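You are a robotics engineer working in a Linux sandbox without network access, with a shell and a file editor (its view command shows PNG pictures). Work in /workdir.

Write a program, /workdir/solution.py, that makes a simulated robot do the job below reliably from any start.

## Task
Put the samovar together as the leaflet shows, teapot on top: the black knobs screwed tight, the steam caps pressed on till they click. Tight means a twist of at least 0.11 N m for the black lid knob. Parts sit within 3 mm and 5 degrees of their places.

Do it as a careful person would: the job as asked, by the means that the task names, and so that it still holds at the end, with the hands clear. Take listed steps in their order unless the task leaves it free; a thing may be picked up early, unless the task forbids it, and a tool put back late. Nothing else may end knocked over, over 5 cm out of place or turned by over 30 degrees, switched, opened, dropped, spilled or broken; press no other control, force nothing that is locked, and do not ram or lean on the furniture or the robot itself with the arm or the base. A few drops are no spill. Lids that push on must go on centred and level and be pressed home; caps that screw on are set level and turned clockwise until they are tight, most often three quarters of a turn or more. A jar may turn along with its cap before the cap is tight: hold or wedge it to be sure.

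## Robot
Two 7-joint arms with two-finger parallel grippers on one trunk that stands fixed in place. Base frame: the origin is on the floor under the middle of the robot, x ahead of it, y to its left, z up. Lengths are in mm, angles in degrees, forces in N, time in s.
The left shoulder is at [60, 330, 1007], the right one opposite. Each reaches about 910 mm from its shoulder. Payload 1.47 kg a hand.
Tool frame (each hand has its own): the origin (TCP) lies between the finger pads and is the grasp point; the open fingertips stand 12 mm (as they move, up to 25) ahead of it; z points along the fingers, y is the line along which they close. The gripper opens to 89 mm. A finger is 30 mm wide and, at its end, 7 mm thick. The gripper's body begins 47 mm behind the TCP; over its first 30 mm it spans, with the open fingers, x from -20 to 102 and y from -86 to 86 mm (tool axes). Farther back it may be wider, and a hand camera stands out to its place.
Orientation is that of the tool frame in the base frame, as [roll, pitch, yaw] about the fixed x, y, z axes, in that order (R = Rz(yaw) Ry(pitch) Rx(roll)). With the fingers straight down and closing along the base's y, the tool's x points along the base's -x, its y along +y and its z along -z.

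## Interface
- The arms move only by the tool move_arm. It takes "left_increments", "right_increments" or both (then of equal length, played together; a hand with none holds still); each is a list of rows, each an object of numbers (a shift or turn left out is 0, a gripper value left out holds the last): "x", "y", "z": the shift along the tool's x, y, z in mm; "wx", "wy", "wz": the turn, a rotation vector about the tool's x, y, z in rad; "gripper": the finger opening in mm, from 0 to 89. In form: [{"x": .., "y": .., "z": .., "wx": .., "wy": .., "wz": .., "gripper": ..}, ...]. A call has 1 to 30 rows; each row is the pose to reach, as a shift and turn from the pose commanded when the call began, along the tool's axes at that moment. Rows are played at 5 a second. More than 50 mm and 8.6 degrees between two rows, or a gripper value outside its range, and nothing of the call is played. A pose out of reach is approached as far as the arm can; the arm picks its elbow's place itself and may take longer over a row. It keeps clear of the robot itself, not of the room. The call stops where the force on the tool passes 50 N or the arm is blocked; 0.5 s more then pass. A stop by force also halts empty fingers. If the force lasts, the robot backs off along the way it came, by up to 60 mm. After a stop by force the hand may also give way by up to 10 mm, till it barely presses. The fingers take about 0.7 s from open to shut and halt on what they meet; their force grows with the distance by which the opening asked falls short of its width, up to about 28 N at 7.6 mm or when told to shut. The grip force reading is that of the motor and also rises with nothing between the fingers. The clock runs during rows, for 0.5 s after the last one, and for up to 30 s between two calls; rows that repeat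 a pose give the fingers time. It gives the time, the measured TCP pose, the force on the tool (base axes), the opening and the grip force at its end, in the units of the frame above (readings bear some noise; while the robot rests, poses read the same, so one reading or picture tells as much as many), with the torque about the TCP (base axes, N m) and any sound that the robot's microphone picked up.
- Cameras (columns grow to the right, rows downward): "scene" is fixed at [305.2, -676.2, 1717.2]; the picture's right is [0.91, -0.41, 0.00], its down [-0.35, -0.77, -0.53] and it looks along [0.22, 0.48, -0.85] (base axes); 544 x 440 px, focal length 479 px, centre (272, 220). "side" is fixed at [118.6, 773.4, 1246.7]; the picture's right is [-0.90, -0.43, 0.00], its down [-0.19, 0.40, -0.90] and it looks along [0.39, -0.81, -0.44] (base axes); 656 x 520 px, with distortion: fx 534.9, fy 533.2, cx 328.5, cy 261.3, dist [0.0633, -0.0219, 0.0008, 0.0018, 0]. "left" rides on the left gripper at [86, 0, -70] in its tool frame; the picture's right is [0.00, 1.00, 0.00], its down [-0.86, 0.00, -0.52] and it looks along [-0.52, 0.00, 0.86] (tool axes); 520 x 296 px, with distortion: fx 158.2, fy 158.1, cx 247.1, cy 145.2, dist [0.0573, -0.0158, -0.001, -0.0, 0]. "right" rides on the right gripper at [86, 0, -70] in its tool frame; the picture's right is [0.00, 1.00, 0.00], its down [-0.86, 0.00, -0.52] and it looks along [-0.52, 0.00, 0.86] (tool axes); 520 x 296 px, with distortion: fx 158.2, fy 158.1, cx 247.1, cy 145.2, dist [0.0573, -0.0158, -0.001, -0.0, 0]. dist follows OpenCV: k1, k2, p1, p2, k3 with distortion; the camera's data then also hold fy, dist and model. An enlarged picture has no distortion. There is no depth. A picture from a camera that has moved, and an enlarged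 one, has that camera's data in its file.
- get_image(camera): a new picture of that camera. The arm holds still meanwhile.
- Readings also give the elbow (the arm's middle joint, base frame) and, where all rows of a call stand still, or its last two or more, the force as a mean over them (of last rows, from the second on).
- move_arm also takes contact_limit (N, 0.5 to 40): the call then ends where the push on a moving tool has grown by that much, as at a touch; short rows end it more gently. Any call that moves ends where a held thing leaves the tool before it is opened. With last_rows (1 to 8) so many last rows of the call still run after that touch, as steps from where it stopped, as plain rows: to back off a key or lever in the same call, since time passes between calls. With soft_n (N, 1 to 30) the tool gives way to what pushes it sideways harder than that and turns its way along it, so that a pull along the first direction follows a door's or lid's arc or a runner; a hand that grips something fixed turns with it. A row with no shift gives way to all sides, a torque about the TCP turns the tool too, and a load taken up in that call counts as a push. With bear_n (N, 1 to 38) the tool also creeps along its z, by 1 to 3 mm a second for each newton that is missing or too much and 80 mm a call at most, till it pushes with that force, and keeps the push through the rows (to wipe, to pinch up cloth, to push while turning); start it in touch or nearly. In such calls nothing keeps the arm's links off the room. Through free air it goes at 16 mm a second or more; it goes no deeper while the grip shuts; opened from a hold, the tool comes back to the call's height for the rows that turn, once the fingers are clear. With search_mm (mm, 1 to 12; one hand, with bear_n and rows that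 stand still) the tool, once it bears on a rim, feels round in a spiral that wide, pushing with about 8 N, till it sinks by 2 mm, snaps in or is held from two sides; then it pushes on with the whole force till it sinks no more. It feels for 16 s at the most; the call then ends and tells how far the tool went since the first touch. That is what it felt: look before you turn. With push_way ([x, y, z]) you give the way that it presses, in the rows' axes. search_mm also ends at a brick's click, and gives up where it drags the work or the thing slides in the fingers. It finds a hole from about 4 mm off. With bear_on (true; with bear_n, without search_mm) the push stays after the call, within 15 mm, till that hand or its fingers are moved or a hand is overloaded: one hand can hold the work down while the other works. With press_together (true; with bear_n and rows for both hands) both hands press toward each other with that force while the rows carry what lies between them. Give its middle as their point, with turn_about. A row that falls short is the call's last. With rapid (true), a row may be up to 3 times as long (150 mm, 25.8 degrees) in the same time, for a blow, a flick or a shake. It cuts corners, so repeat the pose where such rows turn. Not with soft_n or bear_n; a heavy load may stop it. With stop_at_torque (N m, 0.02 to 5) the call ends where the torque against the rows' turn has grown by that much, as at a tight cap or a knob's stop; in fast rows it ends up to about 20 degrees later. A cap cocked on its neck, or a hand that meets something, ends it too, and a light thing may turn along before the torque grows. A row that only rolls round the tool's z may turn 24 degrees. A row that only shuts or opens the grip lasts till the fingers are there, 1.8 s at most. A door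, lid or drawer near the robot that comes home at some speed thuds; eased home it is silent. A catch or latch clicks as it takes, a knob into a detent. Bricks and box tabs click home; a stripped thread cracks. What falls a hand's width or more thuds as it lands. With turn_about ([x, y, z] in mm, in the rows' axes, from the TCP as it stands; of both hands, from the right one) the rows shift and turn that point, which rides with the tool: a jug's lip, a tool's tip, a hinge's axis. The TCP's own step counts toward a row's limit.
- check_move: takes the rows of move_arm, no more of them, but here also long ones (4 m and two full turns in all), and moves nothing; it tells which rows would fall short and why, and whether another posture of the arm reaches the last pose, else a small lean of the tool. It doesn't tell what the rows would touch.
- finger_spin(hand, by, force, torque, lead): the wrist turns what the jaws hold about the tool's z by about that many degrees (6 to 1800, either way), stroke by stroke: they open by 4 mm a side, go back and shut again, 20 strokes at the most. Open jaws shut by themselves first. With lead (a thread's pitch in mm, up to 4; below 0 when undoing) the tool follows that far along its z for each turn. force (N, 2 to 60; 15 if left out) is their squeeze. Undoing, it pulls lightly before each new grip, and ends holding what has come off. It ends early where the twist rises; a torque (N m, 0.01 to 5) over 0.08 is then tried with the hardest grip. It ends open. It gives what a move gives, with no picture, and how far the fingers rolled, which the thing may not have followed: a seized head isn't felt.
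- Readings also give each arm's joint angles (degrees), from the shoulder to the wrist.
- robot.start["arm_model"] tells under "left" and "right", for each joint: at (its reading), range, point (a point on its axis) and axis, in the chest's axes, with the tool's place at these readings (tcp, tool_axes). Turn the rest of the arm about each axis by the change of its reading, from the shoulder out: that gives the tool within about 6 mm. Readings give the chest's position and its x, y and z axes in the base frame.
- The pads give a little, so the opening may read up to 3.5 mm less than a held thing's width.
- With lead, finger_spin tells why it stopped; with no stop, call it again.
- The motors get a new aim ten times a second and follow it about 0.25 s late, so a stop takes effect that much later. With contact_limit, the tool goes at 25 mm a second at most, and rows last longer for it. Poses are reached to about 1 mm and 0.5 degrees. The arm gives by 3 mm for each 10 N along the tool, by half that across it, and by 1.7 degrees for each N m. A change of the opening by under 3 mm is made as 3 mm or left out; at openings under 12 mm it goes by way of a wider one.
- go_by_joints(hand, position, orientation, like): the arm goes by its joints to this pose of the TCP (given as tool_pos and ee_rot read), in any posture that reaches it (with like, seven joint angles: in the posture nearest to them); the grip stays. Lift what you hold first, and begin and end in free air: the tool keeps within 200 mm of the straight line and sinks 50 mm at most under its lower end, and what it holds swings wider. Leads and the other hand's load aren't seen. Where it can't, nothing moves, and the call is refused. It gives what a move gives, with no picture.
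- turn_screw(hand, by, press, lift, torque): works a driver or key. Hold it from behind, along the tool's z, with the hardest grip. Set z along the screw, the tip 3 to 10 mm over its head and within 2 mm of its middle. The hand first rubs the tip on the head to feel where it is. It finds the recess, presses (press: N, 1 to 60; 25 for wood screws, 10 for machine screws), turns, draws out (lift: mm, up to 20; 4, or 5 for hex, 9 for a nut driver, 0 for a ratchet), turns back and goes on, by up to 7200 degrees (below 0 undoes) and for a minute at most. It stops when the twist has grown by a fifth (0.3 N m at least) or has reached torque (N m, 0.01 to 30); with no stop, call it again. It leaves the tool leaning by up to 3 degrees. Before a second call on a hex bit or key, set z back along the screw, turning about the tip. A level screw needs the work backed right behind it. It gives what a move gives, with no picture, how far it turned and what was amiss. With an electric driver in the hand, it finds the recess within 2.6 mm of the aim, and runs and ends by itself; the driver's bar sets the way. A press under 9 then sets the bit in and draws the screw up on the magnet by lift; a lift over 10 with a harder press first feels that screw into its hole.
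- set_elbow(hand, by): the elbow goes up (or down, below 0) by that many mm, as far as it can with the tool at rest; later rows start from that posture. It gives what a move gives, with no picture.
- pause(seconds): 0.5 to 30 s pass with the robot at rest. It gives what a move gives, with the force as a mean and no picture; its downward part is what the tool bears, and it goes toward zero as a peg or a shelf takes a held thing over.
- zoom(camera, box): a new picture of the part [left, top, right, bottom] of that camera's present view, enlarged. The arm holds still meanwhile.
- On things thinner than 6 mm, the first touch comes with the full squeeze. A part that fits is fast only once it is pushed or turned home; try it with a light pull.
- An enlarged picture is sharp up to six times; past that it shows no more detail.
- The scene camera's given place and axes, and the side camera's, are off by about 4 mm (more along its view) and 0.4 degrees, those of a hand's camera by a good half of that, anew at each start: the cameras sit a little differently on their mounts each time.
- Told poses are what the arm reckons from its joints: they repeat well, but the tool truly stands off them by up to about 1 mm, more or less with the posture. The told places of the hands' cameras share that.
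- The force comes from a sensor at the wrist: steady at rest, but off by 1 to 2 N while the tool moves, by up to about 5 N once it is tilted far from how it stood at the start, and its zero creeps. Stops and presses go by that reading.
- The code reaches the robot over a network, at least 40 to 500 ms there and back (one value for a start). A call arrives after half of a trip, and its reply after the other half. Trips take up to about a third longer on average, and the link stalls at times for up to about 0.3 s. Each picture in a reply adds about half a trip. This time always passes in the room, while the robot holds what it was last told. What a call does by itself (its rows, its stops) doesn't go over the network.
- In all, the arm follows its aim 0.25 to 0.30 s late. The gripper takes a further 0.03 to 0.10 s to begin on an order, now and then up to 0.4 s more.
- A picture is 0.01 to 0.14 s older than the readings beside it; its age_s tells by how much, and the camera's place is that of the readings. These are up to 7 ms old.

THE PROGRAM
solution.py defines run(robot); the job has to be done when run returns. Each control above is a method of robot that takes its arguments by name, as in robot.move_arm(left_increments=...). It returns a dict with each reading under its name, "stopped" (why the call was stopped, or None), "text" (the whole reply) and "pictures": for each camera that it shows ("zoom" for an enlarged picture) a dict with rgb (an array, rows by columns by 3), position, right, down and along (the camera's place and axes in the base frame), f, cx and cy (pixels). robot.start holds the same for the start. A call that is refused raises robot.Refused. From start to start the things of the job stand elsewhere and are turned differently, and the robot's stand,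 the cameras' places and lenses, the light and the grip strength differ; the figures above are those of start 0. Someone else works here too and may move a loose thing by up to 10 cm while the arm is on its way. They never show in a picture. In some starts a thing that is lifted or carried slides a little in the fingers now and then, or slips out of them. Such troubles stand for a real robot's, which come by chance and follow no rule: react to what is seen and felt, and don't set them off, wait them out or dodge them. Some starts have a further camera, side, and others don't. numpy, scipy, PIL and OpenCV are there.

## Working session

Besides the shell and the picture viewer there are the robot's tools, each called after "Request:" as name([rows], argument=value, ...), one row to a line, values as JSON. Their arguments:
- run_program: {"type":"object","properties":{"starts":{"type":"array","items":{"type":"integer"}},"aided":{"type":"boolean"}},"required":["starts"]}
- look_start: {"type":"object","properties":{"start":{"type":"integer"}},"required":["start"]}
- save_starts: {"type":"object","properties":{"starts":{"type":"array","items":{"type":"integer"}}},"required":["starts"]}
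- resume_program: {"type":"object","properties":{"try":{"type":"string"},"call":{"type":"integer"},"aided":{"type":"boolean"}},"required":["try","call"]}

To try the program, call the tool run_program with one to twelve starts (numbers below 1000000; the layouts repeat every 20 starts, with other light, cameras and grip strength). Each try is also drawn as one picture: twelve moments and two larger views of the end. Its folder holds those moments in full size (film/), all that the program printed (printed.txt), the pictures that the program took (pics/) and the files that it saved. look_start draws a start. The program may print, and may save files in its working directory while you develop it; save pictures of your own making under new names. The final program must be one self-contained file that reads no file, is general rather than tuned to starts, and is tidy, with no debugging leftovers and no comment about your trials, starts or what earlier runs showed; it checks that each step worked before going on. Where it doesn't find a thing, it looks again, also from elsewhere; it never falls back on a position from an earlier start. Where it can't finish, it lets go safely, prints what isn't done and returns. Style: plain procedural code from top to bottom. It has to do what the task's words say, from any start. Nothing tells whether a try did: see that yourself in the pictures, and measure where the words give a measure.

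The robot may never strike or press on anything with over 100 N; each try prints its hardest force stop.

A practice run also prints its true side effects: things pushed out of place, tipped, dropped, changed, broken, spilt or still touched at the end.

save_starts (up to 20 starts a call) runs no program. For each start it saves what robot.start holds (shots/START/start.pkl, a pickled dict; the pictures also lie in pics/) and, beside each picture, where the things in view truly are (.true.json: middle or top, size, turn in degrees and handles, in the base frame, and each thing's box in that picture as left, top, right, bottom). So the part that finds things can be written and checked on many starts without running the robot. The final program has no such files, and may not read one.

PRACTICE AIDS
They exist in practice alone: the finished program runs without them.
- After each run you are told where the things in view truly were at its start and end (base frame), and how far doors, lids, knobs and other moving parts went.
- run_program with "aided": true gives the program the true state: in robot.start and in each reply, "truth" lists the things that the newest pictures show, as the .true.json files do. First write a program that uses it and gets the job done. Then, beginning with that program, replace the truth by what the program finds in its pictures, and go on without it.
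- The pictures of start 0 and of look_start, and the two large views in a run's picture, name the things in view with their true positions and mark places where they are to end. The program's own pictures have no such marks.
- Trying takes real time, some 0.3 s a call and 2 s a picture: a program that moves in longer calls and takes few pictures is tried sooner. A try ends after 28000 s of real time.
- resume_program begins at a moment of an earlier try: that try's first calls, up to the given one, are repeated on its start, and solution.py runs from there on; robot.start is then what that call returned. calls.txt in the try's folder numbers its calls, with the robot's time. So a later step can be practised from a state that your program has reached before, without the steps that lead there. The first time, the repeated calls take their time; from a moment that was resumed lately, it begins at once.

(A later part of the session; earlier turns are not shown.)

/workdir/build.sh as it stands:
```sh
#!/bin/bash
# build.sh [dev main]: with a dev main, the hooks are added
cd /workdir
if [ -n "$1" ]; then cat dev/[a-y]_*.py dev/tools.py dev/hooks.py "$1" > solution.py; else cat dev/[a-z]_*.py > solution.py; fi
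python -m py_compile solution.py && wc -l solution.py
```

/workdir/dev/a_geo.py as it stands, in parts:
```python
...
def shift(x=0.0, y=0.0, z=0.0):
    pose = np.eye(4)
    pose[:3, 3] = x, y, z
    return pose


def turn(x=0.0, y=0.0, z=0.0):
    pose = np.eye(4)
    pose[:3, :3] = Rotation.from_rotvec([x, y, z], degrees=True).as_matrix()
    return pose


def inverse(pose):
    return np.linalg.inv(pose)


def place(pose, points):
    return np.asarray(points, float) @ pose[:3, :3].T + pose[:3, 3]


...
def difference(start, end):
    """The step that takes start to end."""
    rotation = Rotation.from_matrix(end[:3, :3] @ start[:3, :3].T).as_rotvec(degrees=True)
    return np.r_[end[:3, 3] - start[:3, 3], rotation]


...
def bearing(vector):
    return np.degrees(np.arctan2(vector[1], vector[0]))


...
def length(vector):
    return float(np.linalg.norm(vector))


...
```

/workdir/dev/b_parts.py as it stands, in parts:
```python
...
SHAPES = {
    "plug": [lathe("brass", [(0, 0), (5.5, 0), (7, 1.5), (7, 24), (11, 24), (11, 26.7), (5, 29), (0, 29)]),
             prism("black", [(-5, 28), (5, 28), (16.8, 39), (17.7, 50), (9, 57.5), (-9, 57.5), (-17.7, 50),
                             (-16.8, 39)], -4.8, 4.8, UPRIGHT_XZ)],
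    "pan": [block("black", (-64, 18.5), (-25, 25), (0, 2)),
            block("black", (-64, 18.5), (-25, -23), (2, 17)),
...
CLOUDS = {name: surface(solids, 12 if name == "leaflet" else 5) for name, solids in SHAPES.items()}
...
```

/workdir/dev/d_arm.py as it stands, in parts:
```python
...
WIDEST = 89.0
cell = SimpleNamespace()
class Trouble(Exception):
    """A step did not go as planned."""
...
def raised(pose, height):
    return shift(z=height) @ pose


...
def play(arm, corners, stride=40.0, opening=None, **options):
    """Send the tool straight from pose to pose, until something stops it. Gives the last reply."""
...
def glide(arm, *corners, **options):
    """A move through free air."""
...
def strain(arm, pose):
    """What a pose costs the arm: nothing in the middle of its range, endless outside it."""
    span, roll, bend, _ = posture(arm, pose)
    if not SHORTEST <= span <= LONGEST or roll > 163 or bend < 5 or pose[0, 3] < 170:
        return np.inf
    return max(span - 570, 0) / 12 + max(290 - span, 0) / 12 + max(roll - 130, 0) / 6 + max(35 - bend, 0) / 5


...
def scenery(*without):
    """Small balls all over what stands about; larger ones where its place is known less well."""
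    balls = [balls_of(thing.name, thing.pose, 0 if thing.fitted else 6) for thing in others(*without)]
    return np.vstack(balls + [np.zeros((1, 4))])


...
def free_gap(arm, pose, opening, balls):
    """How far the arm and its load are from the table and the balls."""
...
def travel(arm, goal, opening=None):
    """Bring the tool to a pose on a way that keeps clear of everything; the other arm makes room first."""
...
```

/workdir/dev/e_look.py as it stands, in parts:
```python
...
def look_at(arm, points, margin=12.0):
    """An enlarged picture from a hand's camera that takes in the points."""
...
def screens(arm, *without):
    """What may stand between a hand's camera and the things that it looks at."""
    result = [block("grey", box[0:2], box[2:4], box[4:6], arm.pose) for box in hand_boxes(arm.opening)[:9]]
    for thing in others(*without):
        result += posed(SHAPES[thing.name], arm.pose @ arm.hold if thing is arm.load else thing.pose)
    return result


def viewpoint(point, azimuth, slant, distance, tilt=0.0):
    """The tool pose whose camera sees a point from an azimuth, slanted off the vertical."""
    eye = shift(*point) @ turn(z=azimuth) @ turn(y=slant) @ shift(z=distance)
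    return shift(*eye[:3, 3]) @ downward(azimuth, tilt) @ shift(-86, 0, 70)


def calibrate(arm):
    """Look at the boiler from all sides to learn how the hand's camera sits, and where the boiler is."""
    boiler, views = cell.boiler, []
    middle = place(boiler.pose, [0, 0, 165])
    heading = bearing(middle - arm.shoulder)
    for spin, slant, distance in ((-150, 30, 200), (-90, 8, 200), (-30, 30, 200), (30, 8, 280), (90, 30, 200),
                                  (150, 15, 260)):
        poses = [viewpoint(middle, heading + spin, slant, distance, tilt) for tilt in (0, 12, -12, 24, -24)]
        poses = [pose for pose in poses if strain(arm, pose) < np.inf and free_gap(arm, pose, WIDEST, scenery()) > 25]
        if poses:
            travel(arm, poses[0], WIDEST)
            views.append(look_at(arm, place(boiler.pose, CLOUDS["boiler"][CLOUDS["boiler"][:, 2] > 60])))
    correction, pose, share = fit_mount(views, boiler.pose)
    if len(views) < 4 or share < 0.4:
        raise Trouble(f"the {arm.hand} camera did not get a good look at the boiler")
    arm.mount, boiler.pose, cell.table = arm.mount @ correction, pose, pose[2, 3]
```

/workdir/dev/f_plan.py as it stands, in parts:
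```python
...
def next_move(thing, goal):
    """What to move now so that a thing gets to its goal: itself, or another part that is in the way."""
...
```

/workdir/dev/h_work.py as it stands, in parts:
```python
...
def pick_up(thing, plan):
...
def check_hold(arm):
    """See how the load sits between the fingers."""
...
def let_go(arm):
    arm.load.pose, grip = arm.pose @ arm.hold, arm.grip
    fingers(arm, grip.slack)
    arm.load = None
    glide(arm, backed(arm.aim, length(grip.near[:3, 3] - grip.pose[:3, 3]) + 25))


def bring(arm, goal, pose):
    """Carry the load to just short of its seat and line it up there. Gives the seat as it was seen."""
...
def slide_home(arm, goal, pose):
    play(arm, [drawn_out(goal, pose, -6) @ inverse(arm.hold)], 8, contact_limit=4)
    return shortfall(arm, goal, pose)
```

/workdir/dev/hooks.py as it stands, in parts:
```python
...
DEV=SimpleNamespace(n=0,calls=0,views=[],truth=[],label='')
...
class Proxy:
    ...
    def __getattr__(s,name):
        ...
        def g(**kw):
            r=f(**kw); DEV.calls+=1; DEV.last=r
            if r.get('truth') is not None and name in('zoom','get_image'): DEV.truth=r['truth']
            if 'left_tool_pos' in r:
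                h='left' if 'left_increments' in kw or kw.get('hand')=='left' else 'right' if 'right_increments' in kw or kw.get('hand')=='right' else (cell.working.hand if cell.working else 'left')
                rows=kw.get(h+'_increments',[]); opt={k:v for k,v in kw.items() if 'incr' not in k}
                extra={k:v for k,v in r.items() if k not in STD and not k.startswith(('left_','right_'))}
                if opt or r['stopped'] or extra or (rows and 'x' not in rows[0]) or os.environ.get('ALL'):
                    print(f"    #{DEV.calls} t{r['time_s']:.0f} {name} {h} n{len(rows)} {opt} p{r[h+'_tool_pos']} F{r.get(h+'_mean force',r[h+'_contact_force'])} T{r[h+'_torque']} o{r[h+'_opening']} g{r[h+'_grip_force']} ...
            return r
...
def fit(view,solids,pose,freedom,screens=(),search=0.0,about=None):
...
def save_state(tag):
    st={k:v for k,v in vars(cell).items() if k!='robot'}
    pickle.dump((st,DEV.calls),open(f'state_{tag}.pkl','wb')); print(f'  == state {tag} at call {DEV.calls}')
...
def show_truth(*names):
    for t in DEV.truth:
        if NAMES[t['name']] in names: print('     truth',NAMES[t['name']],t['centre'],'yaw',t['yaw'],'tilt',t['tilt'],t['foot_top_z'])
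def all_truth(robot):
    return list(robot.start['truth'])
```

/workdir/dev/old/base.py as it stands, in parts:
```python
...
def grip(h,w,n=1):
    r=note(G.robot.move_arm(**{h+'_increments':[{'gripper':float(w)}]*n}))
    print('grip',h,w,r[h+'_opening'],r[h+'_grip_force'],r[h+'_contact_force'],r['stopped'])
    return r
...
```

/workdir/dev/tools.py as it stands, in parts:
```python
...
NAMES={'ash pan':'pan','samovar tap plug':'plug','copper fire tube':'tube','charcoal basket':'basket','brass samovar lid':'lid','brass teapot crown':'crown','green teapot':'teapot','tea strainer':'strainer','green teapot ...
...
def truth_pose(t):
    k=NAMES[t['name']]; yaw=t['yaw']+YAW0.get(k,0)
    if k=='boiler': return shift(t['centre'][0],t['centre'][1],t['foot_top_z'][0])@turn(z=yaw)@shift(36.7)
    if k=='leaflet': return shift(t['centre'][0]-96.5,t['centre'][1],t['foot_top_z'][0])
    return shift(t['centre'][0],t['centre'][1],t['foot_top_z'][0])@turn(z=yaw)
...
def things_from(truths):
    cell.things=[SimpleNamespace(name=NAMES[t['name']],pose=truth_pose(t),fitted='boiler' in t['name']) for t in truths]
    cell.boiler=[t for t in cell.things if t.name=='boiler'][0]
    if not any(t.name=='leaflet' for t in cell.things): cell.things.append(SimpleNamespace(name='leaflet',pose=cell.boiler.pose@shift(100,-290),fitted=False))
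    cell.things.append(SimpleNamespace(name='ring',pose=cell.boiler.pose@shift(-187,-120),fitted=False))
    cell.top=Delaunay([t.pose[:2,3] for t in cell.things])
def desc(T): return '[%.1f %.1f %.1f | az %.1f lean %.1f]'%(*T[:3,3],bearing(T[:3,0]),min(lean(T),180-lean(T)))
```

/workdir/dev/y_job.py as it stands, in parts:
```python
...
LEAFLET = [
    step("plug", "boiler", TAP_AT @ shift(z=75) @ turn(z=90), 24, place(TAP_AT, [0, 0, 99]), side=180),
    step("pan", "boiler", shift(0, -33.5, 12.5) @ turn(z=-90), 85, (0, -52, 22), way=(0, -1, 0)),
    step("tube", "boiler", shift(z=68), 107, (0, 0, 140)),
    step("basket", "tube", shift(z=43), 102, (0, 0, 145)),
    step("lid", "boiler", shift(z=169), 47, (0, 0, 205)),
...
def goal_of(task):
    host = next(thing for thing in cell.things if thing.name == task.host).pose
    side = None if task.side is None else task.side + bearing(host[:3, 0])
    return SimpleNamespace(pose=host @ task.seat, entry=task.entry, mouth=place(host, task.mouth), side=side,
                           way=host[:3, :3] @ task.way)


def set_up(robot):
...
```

```bash
cd /workdir; cat >> dev/h_work.py <<'E'


def set_down(arm, pose):
    travel(arm, raised(pose, 22) @ inverse(arm.hold))
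    check_hold(arm)
    glide(arm, raised(pose, 8) @ inverse(arm.hold))
    play(arm, [raised(pose, -5) @ inverse(arm.hold)], 5, contact_limit=2)
    thing = arm.load
    let_go(arm)
    thing.pose = shift(*thing.pose[:2, 3], cell.table) @ turn(z=bearing(thing.pose[:3, 0]))
E
cat > test/m1.py <<'E'
import traceback
def run(robot):
    robot=Proxy(robot); set_up(robot); things_from(all_truth(robot)); print([t.name for t in cell.things])
    try:
        cell.working=cell.arms['left']
        for h in ('right','left'):
            m=cell.arms[h].mount; calibrate(cell.arms[h]); print('calibrated',h,difference(m,cell.arms[h].mount),desc(cell.boiler.pose))
        save_state('cal')
        for i,task in enumerate(LEAFLET[:5]):
            thing=[t for t in cell.things if t.name==task.name and not t.fitted][0]; goal=goal_of(task)
            while 1:
                plan=next_move(thing,goal); DEV.label=plan.thing.name
                arm=plan.arm; print('STEP',plan.thing.name,arm.hand,desc(plan.start@plan.grip.pose),desc(plan.end@plan.grip.pose))
                pick_up(plan.thing,plan); show_truth(task.name)
                check_hold(arm)
                if plan.goal is goal: break
                set_down(arm,plan.end)
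            pose=bring(arm,goal,plan.end)
            short=slide_home(arm,goal,pose); print('  short',short,desc(arm.pose@arm.hold),'goal',desc(pose))
            check_hold(arm); show_truth(task.name)
            let_go(arm); thing.fitted=True
            v=look_at(arm,place(thing.pose,CLOUDS[thing.name])); show_truth(task.name,'boiler')
            p,s=fit(v,SHAPES[thing.name],thing.pose,(2,2,2,1,1,2),screens(arm,thing),5)
            print('  in boiler frame',desc(inverse(cell.boiler.pose)@p))
            thing.pose=shift(*thing.pose[:3,3]-goal.pose[:3,3])@goal.pose
            save_state(i)
    except Exception: traceback.print_exc(file=sys.stdout)
    pickle.dump(DEV.views,open('views.pkl','wb'))
E
./build.sh test/m1.py
```

```text
1214 solution.py
```

Request:
run_program(starts=[4], aided=true)

```text
start 4: the program ran to its end; ended at 124 s after 57 calls; force stops 0; side effects: none; picture: runs/008_start4/film.png
truly, at the start (base frame, mm): ash pan middle [549.0, -111.0, 749.0], turned -62.0 degrees; samovar tap plug middle [317.0, 35.0, 769.0], turned 50.0 degrees; copper fire tube middle [604.0, 305.0, 812.0], turned -66.0 degrees; charcoal basket middle [604.0, 226.0, 796.0], turned 1.0 degrees; brass samovar lid middle [395.0, 288.0, 755.0], turned 93.0 degrees; brass teapot crown middle [486.0, 505.0, 765.0], turned -2.0 degrees; green teapot middle [502.0, -341.0, 771.0], turned -153.0 degrees; tea strainer middle [328.0, -179.0, 762.0], turned 160.0 degrees; green teapot lid middle [689.0, 116.0, 755.0], turned -114.0 degrees; black lid knob middle [573.0, 405.0, 753.0], turned 10.0 degrees; black lid knob middle [297.0, -82.0, 753.0], turned -18.0 degrees; copper steam cap middle [327.0, 434.0, 748.0], turned 135.0 degrees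; copper steam cap middle [341.0, 145.0, 748.0], turned 19.0 degrees; brass samovar boiler middle [508.0, 90.0, 827.0], turned -90.0 degrees
truly, at the end (base frame, mm): ash pan middle [509.0, -51.0, 749.0], turned -68.0 degrees; samovar tap plug middle [437.0, 90.0, 845.0], turned 90.0 degrees; copper fire tube middle [604.0, 305.0, 812.0], turned -66.0 degrees; charcoal basket middle [604.0, 226.0, 796.0], turned 1.0 degrees; brass samovar lid middle [395.0, 288.0, 755.0], turned 93.0 degrees; brass teapot crown middle [486.0, 505.0, 765.0], turned -2.0 degrees; green teapot middle [502.0, -341.0, 771.0], turned -153.0 degrees; tea strainer middle [328.0, -179.0, 762.0], turned 160.0 degrees; green teapot lid middle [689.0, 116.0, 755.0], turned -114.0 degrees; black lid knob middle [573.0, 405.0, 753.0], turned 10.0 degrees; black lid knob middle [297.0, -82.0, 753.0], turned -18.0 degrees; copper steam cap middle [327.0, 434.0, 748.0], turned 135.0 degrees; copper steam cap middle [341.0, 145.0, 748.0], turned 19.0 degrees; brass samovar boiler middle [508.0, 90.0, 827.0], turned -90.0 degrees; samovar leaflet middle [731.0, -274.0, 873.0], turned -91.0 degrees
 n5 {'contact_limit': 4} p[436.5, 90.3, 875.6] F[1.1, 0.0, 0.6] T[-0.02, -0.03, 0.0] o35.7 g22.0 stopped in row 5 (right hand): the force on the tool changed by as much as was asked; the commanded pose now lies on the row's line, as far along as the tool got {"right joints allow a turn about the tool's z of": [340.0, -80.0], 'stopped in row 5 (right hand)': "the force on the tool changed by as much as was asked; the commanded pose now lies on the row's line, as far along as the tool got"}
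  short -2.126194413618919 [436.6 90.3 816.0 | az 90.2 lean 0.4] goal [435.4 90.3 818.2 | az 90.0 lean 0.0]
  fit5 #50 check_hold plug share 0.77 d[-0.09  0.06 -0.29  0.1   0.61 -0.05] -> [436.6 90.4 815.7 | az 90.2 lean 0.3]
     truth plug [436.0, 90.0, 845.0] yaw 90.0 tilt 0 [816.0, 874.0]
    #51 t110 move_arm right n2 {} p[435.7, 90.9, 875.9] F[0.21, 0.16, 0.19] T[-0.04, 0.02, 0.01] o42.3 g0.0  {"right joints allow a turn about the tool's z of": [340.0, -80.0]}
    #52 t112 move_arm right n3 {} p[435.0, 90.1, 926.7] F[0.1, 0.1, 0.0] T[-0.01, 0.02, 0.0] o42.3 g0.0  {"right joints allow a turn about the tool's z of": [310.0, -80.0]}
     truth plug [437.0, 90.0, 845.0] yaw 90.0 tilt 0 [816.0, 874.0]
     truth boiler [508.0, 90.0, 827.0] yaw -90.0 tilt 0 [740.0, 915.0]
  fit6 #53 run plug share 0.74 d[-0.32 -0.28  0.9  -0.28  0.4   0.04] -> [436.2 90.1 816.6 | az 90.2 lean 0.6]
  in boiler frame [-108.9 0.0 73.9 | az 90.2 lean 0.6]
  == state 0 at call 53
STEP pan right [547.1 -107.3 769.1 | az -62.0 lean 12.0] [545.1 -54.3 771.9 | az -90.0 lean 12.0]
    #54 t118 move_arm right n20 {} p[445.4, -44.5, 891.2] F[0.0, 0.3, -0.1] T[-0.04, 0.02, 0.0] o66.4 g0.0  {"right joints allow a turn about the tool's z of": [210.0, -140.0]}
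    #55 t122 move_arm right n20 {} p[548.9, -111.0, 852.7] F[0.1, 0.5, -0.2] T[-0.05, 0.01, 0.01] o66.4 g0.0  {"right joints allow a turn about the tool's z of": [110.0, -290.0]}
    #56 t124 move_arm right n3 {} p[548.5, -111.5, 803.3] F[0.2, 0.1, -0.2] T[-0.01, 0.04, 0.01] o66.4 g0.0  {"right joints allow a turn about the tool's z of": [120.0, -290.0]}
  fit7 #57 locate pan share 0.15 d[-9.79 14.2   0.04  0.    0.   -0.64] -> [539.2 -96.8 740.0 | az -62.6 lean 0.0]
Traceback (most recent call last):
  File "solution.py", line 1200, in run
    pick_up(plan.thing,plan); show_truth(task.name)
    ~~~~~~~^^^^^^^^^^^^^^^^^
  File "solution.py", line 972, in pick_up
    raise Trouble("it is not where it was")
<run_path>.Trouble: it is not where it was
```

```bash
cd /workdir; sed -i "s/not k.startswith(('left_','right_'))/not k.startswith(('left_','right_','left j','right j','stopped in'))/; s/(r\['stopped'\] or '')\[:170\]/(r['stopped'] or '').split('; the commanded')[0].replace('the force on the tool changed by as much as was asked','touch')[:200]/" dev/hooks.py; grep -v "move_arm.*{} " runs/008_start4/printed.txt | cut -c1-220 | head -30; cat dev/mont.py | head -20; python dev/mont.py pics/m.png 3 1.2 runs/008_start4/fit*.jpg
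```

```text
['pan', 'plug', 'tube', 'basket', 'lid', 'crown', 'teapot', 'strainer', 'teapot lid', 'knob', 'knob', 'cap', 'cap', 'boiler', 'leaflet', 'ring']
calibrated right [ 1.84 -1.88 -1.64  0.21 -0.24 -0.27] [544.8 90.5 740.4 | az 0.1 lean 0.0]
calibrated left [-3.17 -1.46  0.44 -0.2   0.1   0.1 ] [545.1 90.0 742.8 | az -0.0 lean 0.0]
  == state cal at call 34
STEP plug right [317.0 35.0 799.6 | az 140.0 lean 0.0] [437.3 90.1 877.4 | az 180.0 lean 0.0]
  fit1 #39 locate plug share 0.80 d[ 0.22  0.33  0.12  0.    0.   -0.03] -> [317.2 35.3 740.1 | az 50.0 lean 0.0]
    #41 t98 move_arm right n2 {'contact_limit': 3} p[317.8, 35.5, 799.5] F[0.0, -0.1, 0.2] T[0.02, 0.01, 0.0] o50.8 g0.1  {"right joints allow a turn about the tool's z of": [270.0, -130.0]}
     truth plug [317.0, 35.0, 769.0] yaw 50.0 tilt 0 [740.0, 798.0]
  fit2 #44 check_hold plug share 0.83 d[-0.21  0.03  0.09  0.08  0.19  0.26] -> [317.0 35.3 770.0 | az 50.2 lean 0.3]
  fit3 #46 check_hold plug share 0.83 d[ 0.04 -0.03 -0.07 -0.07  0.01 -0.41] -> [436.9 90.1 857.2 | az 89.7 lean 0.3]
  fit4 #47 sight plug share 0.63 d[-1.89  0.22  0.37  0.    0.    0.  ] -> [435.4 90.3 842.2 | az 0.0 lean 0.0]
    #49 t109 move_arm right n5 {'contact_limit': 4} p[436.5, 90.3, 875.6] F[1.1, 0.0, 0.6] T[-0.02, -0.03, 0.0] o35.7 g22.0 stopped in row 5 (right hand): the force on the tool changed by as much as was asked; the comman
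  short -2.126194413618919 [436.6 90.3 816.0 | az 90.2 lean 0.4] goal [435.4 90.3 818.2 | az 90.0 lean 0.0]
  fit5 #50 check_hold plug share 0.77 d[-0.09  0.06 -0.29  0.1   0.61 -0.05] -> [436.6 90.4 815.7 | az 90.2 lean 0.3]
     truth plug [436.0, 90.0, 845.0] yaw 90.0 tilt 0 [816.0, 874.0]
     truth plug [437.0, 90.0, 845.0] yaw 90.0 tilt 0 [816.0, 874.0]
     truth boiler [508.0, 90.0, 827.0] yaw -90.0 tilt 0 [740.0, 915.0]
  fit6 #53 run plug share 0.74 d[-0.32 -0.28  0.9  -0.28  0.4   0.04] -> [436.2 90.1 816.6 | az 90.2 lean 0.6]
  in boiler frame [-108.9 0.0 73.9 | az 90.2 lean 0.6]
  == state 0 at call 53
STEP pan right [547.1 -107.3 769.1 | az -62.0 lean 12.0] [545.1 -54.3 771.9 | az -90.0 lean 12.0]
  fit7 #57 locate pan share 0.15 d[-9.79 14.2   0.04  0.    0.   -0.64] -> [539.2 -96.8 740.0 | az -62.6 lean 0.0]
Traceback (most recent call last):
  File "solution.py", line 1200, in run
    pick_up(plan.thing,plan); show_truth(task.name)
    ~~~~~~~^^^^^^^^^^^^^^^^^
  File "solution.py", line 972, in pick_up
    raise Trouble("it is not where it was")
<run_path>.Trouble: it is not where it was
import sys, glob
from PIL import Image, ImageDraw
def mont(files,out,cols=3,scale=1.0):
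    ims=[Image.open(f).convert('RGB') for f in files]
    ims=[i.resize((int(i.width*scale),int(i.height*scale)),Image.LANCZOS) for i in ims]
    w=max(i.width for i in ims); rows=[ims[k:k+cols] for k in range(0,len(ims),cols)]
    H=sum(max(i.height for i in r) for r in rows)
    M=Image.new('RGB',(w*min(cols,len(ims)),H)); y=0; k=0
    for r in rows:
        for c,i in enumerate(r):
            M.paste(i,(c*w,y)); ImageDraw.Draw(M).text((c*w+3,y+2),files[k].split('/')[-1][:-4],fill=(255,255,0)); k+=1
        y+=max(i.height for i in r)
    M.save(out)
if __name__=='__main__':
    out,cols,scale=sys.argv[1],int(sys.argv[2]),float(sys.argv[3])
    mont(sys.argv[4:],out,cols,scale)
```

View /workdir/pics/m.png

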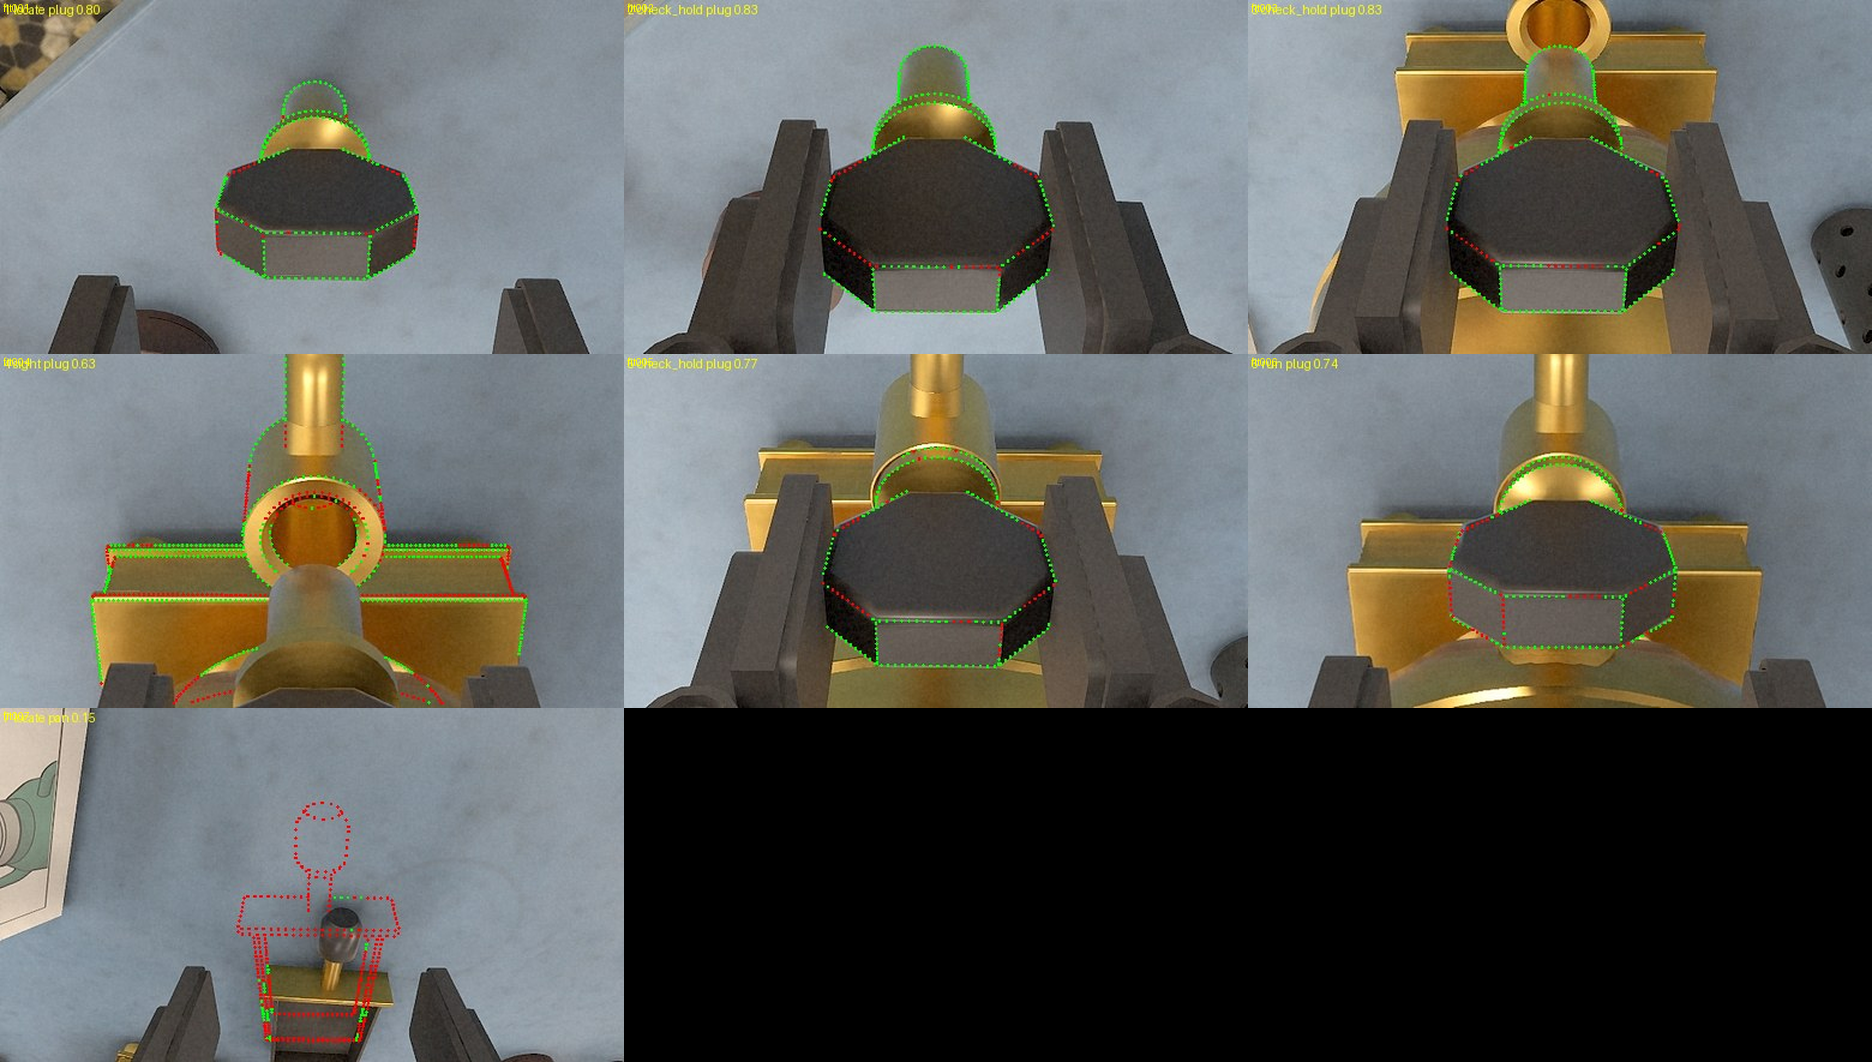

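```bash
cd /workdir; python - <<'E'
s=open('dev/e_look.py').read()
a=s.index('def calibrate')
s=s[:a]+'''def calibrate(arm):
    """Look at the boiler from all sides to learn how the hand's camera sits, and where the boiler is."""
    boiler, views, balls = cell.boiler, [], scenery()
    middle = place(boiler.pose, [0, 0, 165])
    heading = bearing(middle - arm.shoulder)
    for spin, slant, distance, tilt in ((-145, 50, 230, -30), (-100, 5, 200, 30), (-50, 35, 230, -20), (0, 0, 200, 35),
                                        (45, 10, 290, 0), (95, 45, 230, -25), (140, 0, 200, 25)):
        poses = [viewpoint(middle, heading + spin, slant - lack, distance, tilt * scale + lack)
                 for scale in (1, 0.6, 0.2) for lack in (0, 12, -12)]
        poses = [pose for pose in poses if strain(arm, pose) < np.inf and free_gap(arm, pose, WIDEST, balls) > 20]
        if poses:
            travel(arm, poses[0], WIDEST)
            views.append(look_at(arm, place(boiler.pose, CLOUDS["boiler"][CLOUDS["boiler"][:, 2] > 60]), 5))
    correction, pose, share = fit_mount(views, boiler.pose)
    if len(views) < 4 or share < 0.4:
        raise Trouble(f"the {arm.hand} camera did not get a good look at the boiler")
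    arm.mount, boiler.pose, cell.table = arm.mount @ correction, pose, pose[2, 3]
'''
open('dev/e_look.py','w').write(s)
s=open('dev/y_job.py').read()
s=s.replace("TAP_AT @ shift(z=75)","TAP_AT @ shift(z=76)")
open('dev/y_job.py','w').write(s)
s=open('dev/hooks.py').read()
s+='''
_fm=fit_mount
def fit_mount(views,boiler,screens=()):
    m,p,s=_fm(views,boiler,screens); print('  fit_mount',len(views),'views share %.2f'%s,difference(np.eye(4),m),desc(p))
    DEV.views.append((0,'mount','',[{k:v for k,v in view.items() if k not in('slopes','edge maps')} for view in views],m,p,None))
    return m,p,s
def truth_refind(thing):
    cell.robot.get_image(camera=cell.working.hand)
    c=[truth_pose(t) for t in DEV.truth if NAMES[t['name']]==thing.name]
    thing.pose=min(c,key=lambda p:length(p[:3,3]-thing.pose[:3,3])); print('  refound',desc(thing.pose))
'''
open('dev/hooks.py','w').write(s)
s=open('test/m1.py').read()
s=s.replace("                pick_up(plan.thing,plan); show_truth(task.name)\n","""                try: pick_up(plan.thing,plan); show_truth(task.name)
                except Trouble as e:
                    if 'where it was' not in str(e): raise
                    truth_refind(plan.thing); continue
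""")
open('test/m1.py','w').write(s)
E
./build.sh test/m1.py
```

```text
1228 solution.py
```

Request:
run_program(starts=[4], aided=true)

```text
start 4: the program ran to its end; ended at 223 s after 122 calls; force stops 0; side effects: none; picture: runs/009_start4/film.png
truly, at the start (base frame, mm): ash pan middle [549.0, -111.0, 749.0], turned -62.0 degrees; samovar tap plug middle [317.0, 35.0, 769.0], turned 50.0 degrees; copper fire tube middle [604.0, 305.0, 812.0], turned -66.0 degrees; charcoal basket middle [604.0, 226.0, 796.0], turned 1.0 degrees; brass samovar lid middle [395.0, 288.0, 755.0], turned 93.0 degrees; brass teapot crown middle [486.0, 505.0, 765.0], turned -2.0 degrees; green teapot middle [502.0, -341.0, 771.0], turned -153.0 degrees; tea strainer middle [328.0, -179.0, 762.0], turned 160.0 degrees; green teapot lid middle [689.0, 116.0, 755.0], turned -114.0 degrees; black lid knob middle [573.0, 405.0, 753.0], turned 10.0 degrees; black lid knob middle [297.0, -82.0, 753.0], turned -18.0 degrees; copper steam cap middle [327.0, 434.0, 748.0], turned 135.0 degrees; copper steam cap middle [341.0, 145.0, 748.0], turned 19.0 degrees; brass samovar boiler middle [508.0, 90.0, 827.0], turned -90.0 degrees
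truly, at the end (base frame, mm): ash pan middle [545.0, -30.0, 749.0], turned -90.0 degrees; samovar tap plug middle [438.0, 90.0, 845.0], turned 90.0 degrees; copper fire tube middle [545.0, 91.0, 882.0], turned 0.0 degrees; charcoal basket middle [545.0, 90.0, 911.0], turned -16.0 degrees; brass samovar lid middle [395.0, 288.0, 755.0], turned 93.0 degrees; brass teapot crown middle [486.0, 505.0, 765.0], turned -2.0 degrees; green teapot middle [502.0, -341.0, 771.0], turned -153.0 degrees; tea strainer middle [328.0, -179.0, 762.0], turned 160.0 degrees; green teapot lid middle [689.0, 116.0, 755.0], turned -114.0 degrees; black lid knob middle [573.0, 405.0, 753.0], turned 10.0 degrees; black lid knob middle [297.0, -82.0, 753.0], turned -18.0 degrees; copper steam cap middle [327.0, 434.0, 748.0], turned 135.0 degrees; copper steam cap middle [341.0, 145.0, 748.0], turned 19.0 degrees; brass samovar boiler middle [508.0, 90.0, 827.0], turned -90.0 degrees
eft n2 {} p[546.0, 90.2, 947.3] F[0.01, -0.07, -0.38] T[0.02, 0.02, -0.01] o50.5 g0.1  
     truth tube [546.0, 91.0, 882.0] yaw 0.0 tilt 0 [810.0, 955.0]
     truth boiler [508.0, 90.0, 827.0] yaw -90.0 tilt 0 [740.0, 915.0]
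  fit21 #105 run tube share 0.89 d[ 0.92  0.09 -0.1   0.04 -0.42  0.  ] -> [545.4 90.5 809.0 | az -0.2 lean 0.1]
  in boiler frame [0.3 0.5 68.8 | az -0.1 lean 0.1]
  == state 2 at call 105
STEP basket left [601.1 225.2 869.2 | az 16.0 lean 8.0] [541.5 90.4 981.3 | az -0.0 lean 8.0]
  fit22 #107 locate basket share 0.91 d[ 0.14 -0.13 -0.02  0.    0.    0.  ] -> [604.1 225.9 740.0 | az 16.0 lean 0.0]
    #109 t203 move_arm left n2 {'contact_limit': 3} p[601.0, 225.4, 869.3] F[0.0, 0.1, 0.1] T[-0.02, 0.02, -0.01] o58.3 g0.1  
    #110 t205 move_arm left n2 {} p[600.9, 225.5, 869.3] F[0.2, 0.14, 0.12] T[-0.01, 0.03, -0.01] o41.5 g21.6  
     truth basket [604.0, 226.0, 796.0] yaw 1.0 tilt 0 [740.0, 852.0]
  fit23 #112 check_hold basket share 0.88 d[ 0.01 -0.9  -0.05 -0.57  0.02  0.47] -> [604.1 225.1 770.1 | az 16.5 lean 0.6]
  fit24 #115 check_hold basket share 0.79 d[ 0.31 -0.15  0.23 -0.08 -0.15  0.07] -> [544.3 90.6 969.0 | az -0.1 lean 0.1]
  fit25 #116 sight basket share 0.63 d[-0.26  0.14  0.04  0.    0.    0.  ] -> [544.2 90.6 954.1 | az 0.0 lean 0.0]
    #118 t220 move_arm left n14 {'contact_limit': 4} p[541.6, 89.7, 984.6] F[0.2, 0.1, -0.1] T[-0.01, -0.04, -0.01] o41.5 g21.7 stopped in row 14 (left hand): touch 
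  short 3.3383253179543995 [545.1 90.3 855.5 | az -0.1 lean 0.1] goal [544.2 90.6 852.1 | az -0.0 lean 0.0]
  fit26 #119 check_hold basket share 0.68 d[-0.39  0.05  0.01  0.03  0.18 -0.02] -> [544.7 90.3 855.5 | az -0.1 lean 0.1]
     truth basket [544.0, 90.0, 911.0] yaw -16.0 tilt 0 [855.0, 967.0]
    #120 t221 move_arm left n2 {} p[540.6, 90.2, 984.8] F[0.13, 0.25, -0.05] T[-0.04, 0.04, -0.02] o49.3 g0.0  
     truth basket [545.0, 90.0, 911.0] yaw -16.0 tilt 0 [855.0, 967.0]
     truth boiler [508.0, 90.0, 827.0] yaw -90.0 tilt 0 [740.0, 915.0]
  fit27 #122 run basket share 0.87 d[ 0.46  0.11  0.38 -0.13 -0.21 -0.  ] -> [545.2 90.4 855.8 | az -0.1 lean 0.1]
  in boiler frame [0.1 0.4 115.6 | az -0.0 lean 0.1]
  == state 3 at call 122
Traceback (most recent call last):
  File "solution.py", line 1209, in run
    plan=next_move(thing,goal); DEV.label=plan.thing.name
  File "solution.py", line 953, in next_move
    raise Trouble("no hand can bring it to its place")
<run_path>.Trouble: no hand can bring it to its place
```

```bash
cd /workdir; cat > show.sh <<'E'
#!/bin/bash
# show.sh run [from-pattern [to-pattern]]
f=$(ls -d /workdir/runs/$1*)/printed.txt
sed -n "/${2:-.}/,/${3:-NEVERMATCH}/p" $f | grep -v "move_arm.* {} p" | cut -c1-${W:-200}
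E
chmod +x show.sh; ./show.sh 009 . "state 2"; python dev/mont.py pics/m.png 4 0.95 runs/009_start4/fit0{08,09,1?,20,21,25,27}.jpg
```

```text
['pan', 'plug', 'tube', 'basket', 'lid', 'crown', 'teapot', 'strainer', 'teapot lid', 'knob', 'knob', 'cap', 'cap', 'boiler', 'leaflet', 'ring']
  fit_mount 6 views share 0.77 [-1.79 -0.95 -2.15 -0.23 -0.07 -0.32] [544.6 90.4 739.9 | az 0.1 lean 0.0]
calibrated right [ 1.92 -1.79 -1.35  0.23 -0.23 -0.23] [544.6 90.4 739.9 | az 0.1 lean 0.0]
  fit_mount 7 views share 0.71 [-1.56  1.52  4.13  0.15  0.13  0.21] [545.1 90.1 740.2 | az -0.0 lean 0.0]
calibrated left [-3.44 -1.56  2.74 -0.21  0.15  0.11] [545.1 90.1 740.2 | az -0.0 lean 0.0]
  == state cal at call 35
STEP plug right [317.0 35.0 799.6 | az 140.0 lean 0.0] [437.3 90.1 875.8 | az 180.0 lean 0.0]
  fit1 #40 locate plug share 0.80 d[-0.26  0.41  0.03  0.    0.   -0.32] -> [316.7 35.4 740.0 | az 49.7 lean 0.0]
    #42 t98 move_arm right n2 {'contact_limit': 3} p[317.1, 35.4, 799.4] F[0.0, 0.1, 0.2] T[-0.02, 0.0, 0.01] o50.8 g0.2  
     truth plug [317.0, 35.0, 769.0] yaw 50.0 tilt 0 [740.0, 798.0]
  fit2 #45 check_hold plug share 0.82 d[ 0.36  0.17 -0.17  0.41 -0.14  0.27] -> [316.6 35.1 769.6 | az 50.0 lean 0.3]
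  fit3 #47 check_hold plug share 0.81 d[ 0.04 -0.06 -0.14 -0.07  0.1  -0.2 ] -> [437.4 90.6 854.7 | az 89.8 lean 0.3]
  fit4 #48 sight plug share 0.62 d[-0.05  0.25 -0.11  0.    0.    0.  ] -> [437.3 90.4 839.1 | az 0.0 lean 0.0]
    #50 t108 move_arm right n5 {'contact_limit': 4} p[437.2, 90.4, 875.3] F[0.2, 0.3, 0.5] T[-0.02, -0.01, -0.01] o35.7 g22.0 stopped in row 5 (right hand): touch 
  short -0.5795243637718385 [437.2 90.6 815.5 | az 89.8 lean 0.3] goal [437.3 90.4 816.1 | az 90.0 lean 0.0]
  fit5 #51 check_hold plug share 0.81 d[ 0.19 -0.02  0.52  0.   -0.9  -0.37] -> [437.4 90.6 816.0 | az 89.4 lean 0.8]
     truth plug [437.0, 90.0, 845.0] yaw 90.0 tilt 0 [816.0, 874.0]
     truth plug [437.0, 90.0, 845.0] yaw 90.0 tilt 0 [816.0, 874.0]
     truth boiler [508.0, 90.0, 827.0] yaw -90.0 tilt 0 [740.0, 915.0]
  fit6 #54 run plug share 0.74 d[-0.87  0.02  1.45 -0.12  0.12  0.39] -> [436.5 90.6 817.5 | az 89.8 lean 0.6]
  in boiler frame [-108.6 0.5 77.3 | az 89.8 lean 0.6]
  == state 0 at call 54
STEP pan right [547.1 -107.3 769.1 | az -62.0 lean 12.0] [545.0 -54.3 769.3 | az -90.0 lean 12.0]
  fit7 #58 locate pan share 0.63 d[ 0.72  0.76 -0.07  0.    0.    0.08] -> [549.7 -110.2 739.9 | az -61.9 lean 0.0]
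    #60 t126 move_arm right n2 {'contact_limit': 3} p[547.6, -107.1, 769.4] F[0.3, 0.1, 0.0] T[0.0, 0.05, 0.01] o66.4 g0.0  
     truth pan [549.0, -111.0, 749.0] yaw -62.0 tilt 0 [740.0, 759.0]
  fit8 #63 check_hold pan share 0.61 d[ 0.75 -1.26  2.05 -0.54 -0.3   0.32] -> [550.4 -111.7 771.7 | az -61.6 lean 0.6]
  fit9 #65 check_hold pan share 0.59 d[-0.04 -0.59  0.   -0.16  0.25 -0.06] -> [545.9 -58.7 762.4 | az -90.0 lean 0.3]
    #67 t133 move_arm right n3 {'contact_limit': 2} p[544.6, -53.3, 769.8] F[0.2, 0.2, -0.9] T[-0.02, 0.03, 0.0] o50.8 g22.2 stopped in row 3 (right hand): touch 
STEP pan right [544.8 -122.5 767.9 | az 90.0 lean 62.0] [545.0 -7.2 780.4 | az 90.0 lean 62.0]
  fit10 #72 locate pan share 0.67 d[-0.45  2.46  0.01  0.    0.    0.33] -> [544.3 -56.2 740.2 | az -89.7 lean 0.0]
    #74 t147 move_arm right n2 {'contact_limit': 3} p[544.6, -120.2, 767.4] F[0.5, 0.1, -0.9] T[0.12, 0.03, 0.06] o33.1 g0.0  
     truth pan [545.0, -57.0, 749.0] yaw -90.0 tilt 0 [740.0, 759.0]
  fit11 #77 check_hold pan share 0.74 d[ 0.13 -1.8   2.46 -0.52  0.2  -0.11] -> [544.6 -58.5 773.3 | az -89.9 lean 0.6]
  fit12 #79 check_hold pan share 0.78 d[-0.08 -0.64  0.61 -0.83  0.   -0.12] -> [544.8 -43.5 753.4 | az -90.1 lean 0.7]
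  fit13 #80 sight pan share 0.59 d[-0.89 -0.32  0.92  0.    0.    0.  ] -> [544.2 37.7 763.1 | az 0.0 lean 0.0]
    #82 t154 move_arm right n12 {'contact_limit': 4} p[544.4, -92.9, 775.7] F[0.3, -0.4, -1.8] T[0.08, 0.0, 0.0] o16.8 g22.2 stopped in row 2 (right hand): touch 
  short 87.03843754282222 [544.5 -30.8 752.8 | az -90.2 lean 0.3] goal [544.2 56.2 753.6 | az -90.0 lean 0.0]
  fit14 #83 check_hold pan share 0.75 d[-0.49 -0.31  0.57  0.22 -0.03  0.18] -> [544.0 -31.1 753.3 | az -90.0 lean 0.1]
     truth pan [545.0, -29.0, 759.0] yaw -90.0 tilt 2 [748.0, 771.0]
     truth pan [545.0, -30.0, 749.0] yaw -90.0 tilt 0 [740.0, 759.0]
     truth boiler [508.0, 90.0, 827.0] yaw -90.0 tilt 0 [740.0, 915.0]
  fit15 #86 run pan share 0.48 d[ 0.9  -4.6  -3.84  0.43  0.29  0.3 ] -> [544.9 -35.7 749.5 | az -89.7 lean 0.4]
  in boiler frame [-0.1 -125.8 9.3 | az -89.7 lean 0.4]
  == state 1 at call 86
STEP tube left [604.0 305.0 877.7 | az -66.0 lean 0.0] [545.1 90.1 945.9 | az -0.0 lean 0.0]
  fit16 #91 locate tube share 0.76 d[ 0.24  0.28 -0.25  0.    0.    0.  ] -> [604.2 305.3 739.7 | az -66.0 lean 0.0]
    #93 t177 move_arm left n2 {'contact_limit': 3} p[604.1, 305.2, 877.2] F[-0.2, -0.2, -0.3] T[0.03, -0.01, -0.01] o60.0 g0.1  
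     truth tube [604.0, 305.0, 812.0] yaw -66.0 tilt 0 [740.0, 885.0]
  fit17 #96 check_hold tube share 0.70 d[-0.18  0.55 -1.12  0.02  0.04  0.  ] -> [603.8 305.9 768.5 | az -66.0 lean 0.0]
  fit18 #98 check_hold tube share 0.83 d[-0.23 -0.37  0.34 -0.24  0.07  0.01] -> [544.6 89.3 929.4 | az -0.2 lean 0.3]
  fit19 #99 sight tube share 0.59 d[-0.25  0.57 -0.45  0.    0.    0.  ] -> [544.9 90.6 879.8 | az 0.0 lean 0.0]
    #101 t193 move_arm left n15 {'contact_limit': 4} p[545.8, 90.4, 947.3] F[0.0, -0.4, -1.7] T[0.07, 0.0, -0.01] o44.1 g21.8 stopped in row 15 (left hand): touch 
  short 1.217158248032092 [545.2 90.6 809.0 | az -0.2 lean 0.1] goal [544.9 90.6 807.8 | az -0.0 lean 0.0]
  fit20 #102 check_hold tube share 0.77 d[-0.74 -0.13  0.12 -0.07  0.39  0.01] -> [544.5 90.4 809.1 | az -0.2 lean 0.4]
     truth tube [546.0, 91.0, 883.0] yaw 0.0 tilt 0 [810.0, 956.0]
     truth tube [546.0, 91.0, 882.0] yaw 0.0 tilt 0 [810.0, 955.0]
     truth boiler [508.0, 90.0, 827.0] yaw -90.0 tilt 0 [740.0, 915.0]
  fit21 #105 run tube share 0.89 d[ 0.92  0.09 -0.1   0.04 -0.42  0.  ] -> [545.4 90.5 809.0 | az -0.2 lean 0.1]
  in boiler frame [0.3 0.5 68.8 | az -0.1 lean 0.1]
  == state 2 at call 105
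STEP basket left [601.1 225.2 869.2 | az 16.0 lean 8.0] [541.5 90.4 981.3 | az -0.0 lean 8.0]
  fit22 #107 locate basket share 0.91 d[ 0.14 -0.13 -0.02  0.    0.    0.  ] -> [604.1 225.9 740.0 | az 16.0 lean 0.0]
    #109 t203 move_arm left n2 {'contact_limit': 3} p[601.0, 225.4, 869.3] F[0.0, 0.1, 0.1] T[-0.02, 0.02, -0.01] o58.3 g0.1  
     truth basket [604.0, 226.0, 796.0] yaw 1.0 tilt 0 [740.0, 852.0]
  fit23 #112 check_hold basket share 0.88 d[ 0.01 -0.9  -0.05 -0.57  0.02  0.47] -> [604.1 225.1 770.1 | az 16.5 lean 0.6]
  fit24 #115 check_hold basket share 0.79 d[ 0.31 -0.15  0.23 -0.08 -0.15  0.07] -> [544.3 90.6 969.0 | az -0.1 lean 0.1]
  fit25 #116 sight basket share 0.63 d[-0.26  0.14  0.04  0.    0.    0.  ] -> [544.2 90.6 954.1 | az 0.0 lean 0.0]
    #118 t220 move_arm left n14 {'contact_limit': 4} p[541.6, 89.7, 984.6] F[0.2, 0.1, -0.1] T[-0.01, -0.04, -0.01] o41.5 g21.7 stopped in row 14 (left hand): touch 
  short 3.3383253179543995 [545.1 90.3 855.5 | az -0.1 lean 0.1] goal [544.2 90.6 852.1 | az -0.0 lean 0.0]
  fit26 #119 check_hold basket share 0.68 d[-0.39  0.05  0.01  0.03  0.18 -0.02] -> [544.7 90.3 855.5 | az -0.1 lean 0.1]
     truth basket [544.0, 90.0, 911.0] yaw -16.0 tilt 0 [855.0, 967.0]
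     truth basket [545.0, 90.0, 911.0] yaw -16.0 tilt 0 [855.0, 967.0]
     truth boiler [508.0, 90.0, 827.0] yaw -90.0 tilt 0 [740.0, 915.0]
  fit27 #122 run basket share 0.87 d[ 0.46  0.11  0.38 -0.13 -0.21 -0.  ] -> [545.2 90.4 855.8 | az -0.1 lean 0.1]
  in boiler frame [0.1 0.4 115.6 | az -0.0 lean 0.1]
  == state 3 at call 122
Traceback (most recent call last):
  File "solution.py", line 1209, in run
    plan=next_move(thing,goal); DEV.label=plan.thing.name
  File "solution.py", line 953, in next_move
    raise Trouble("no hand can bring it to its place")
<run_path>.Trouble: no hand can bring it to its place
```

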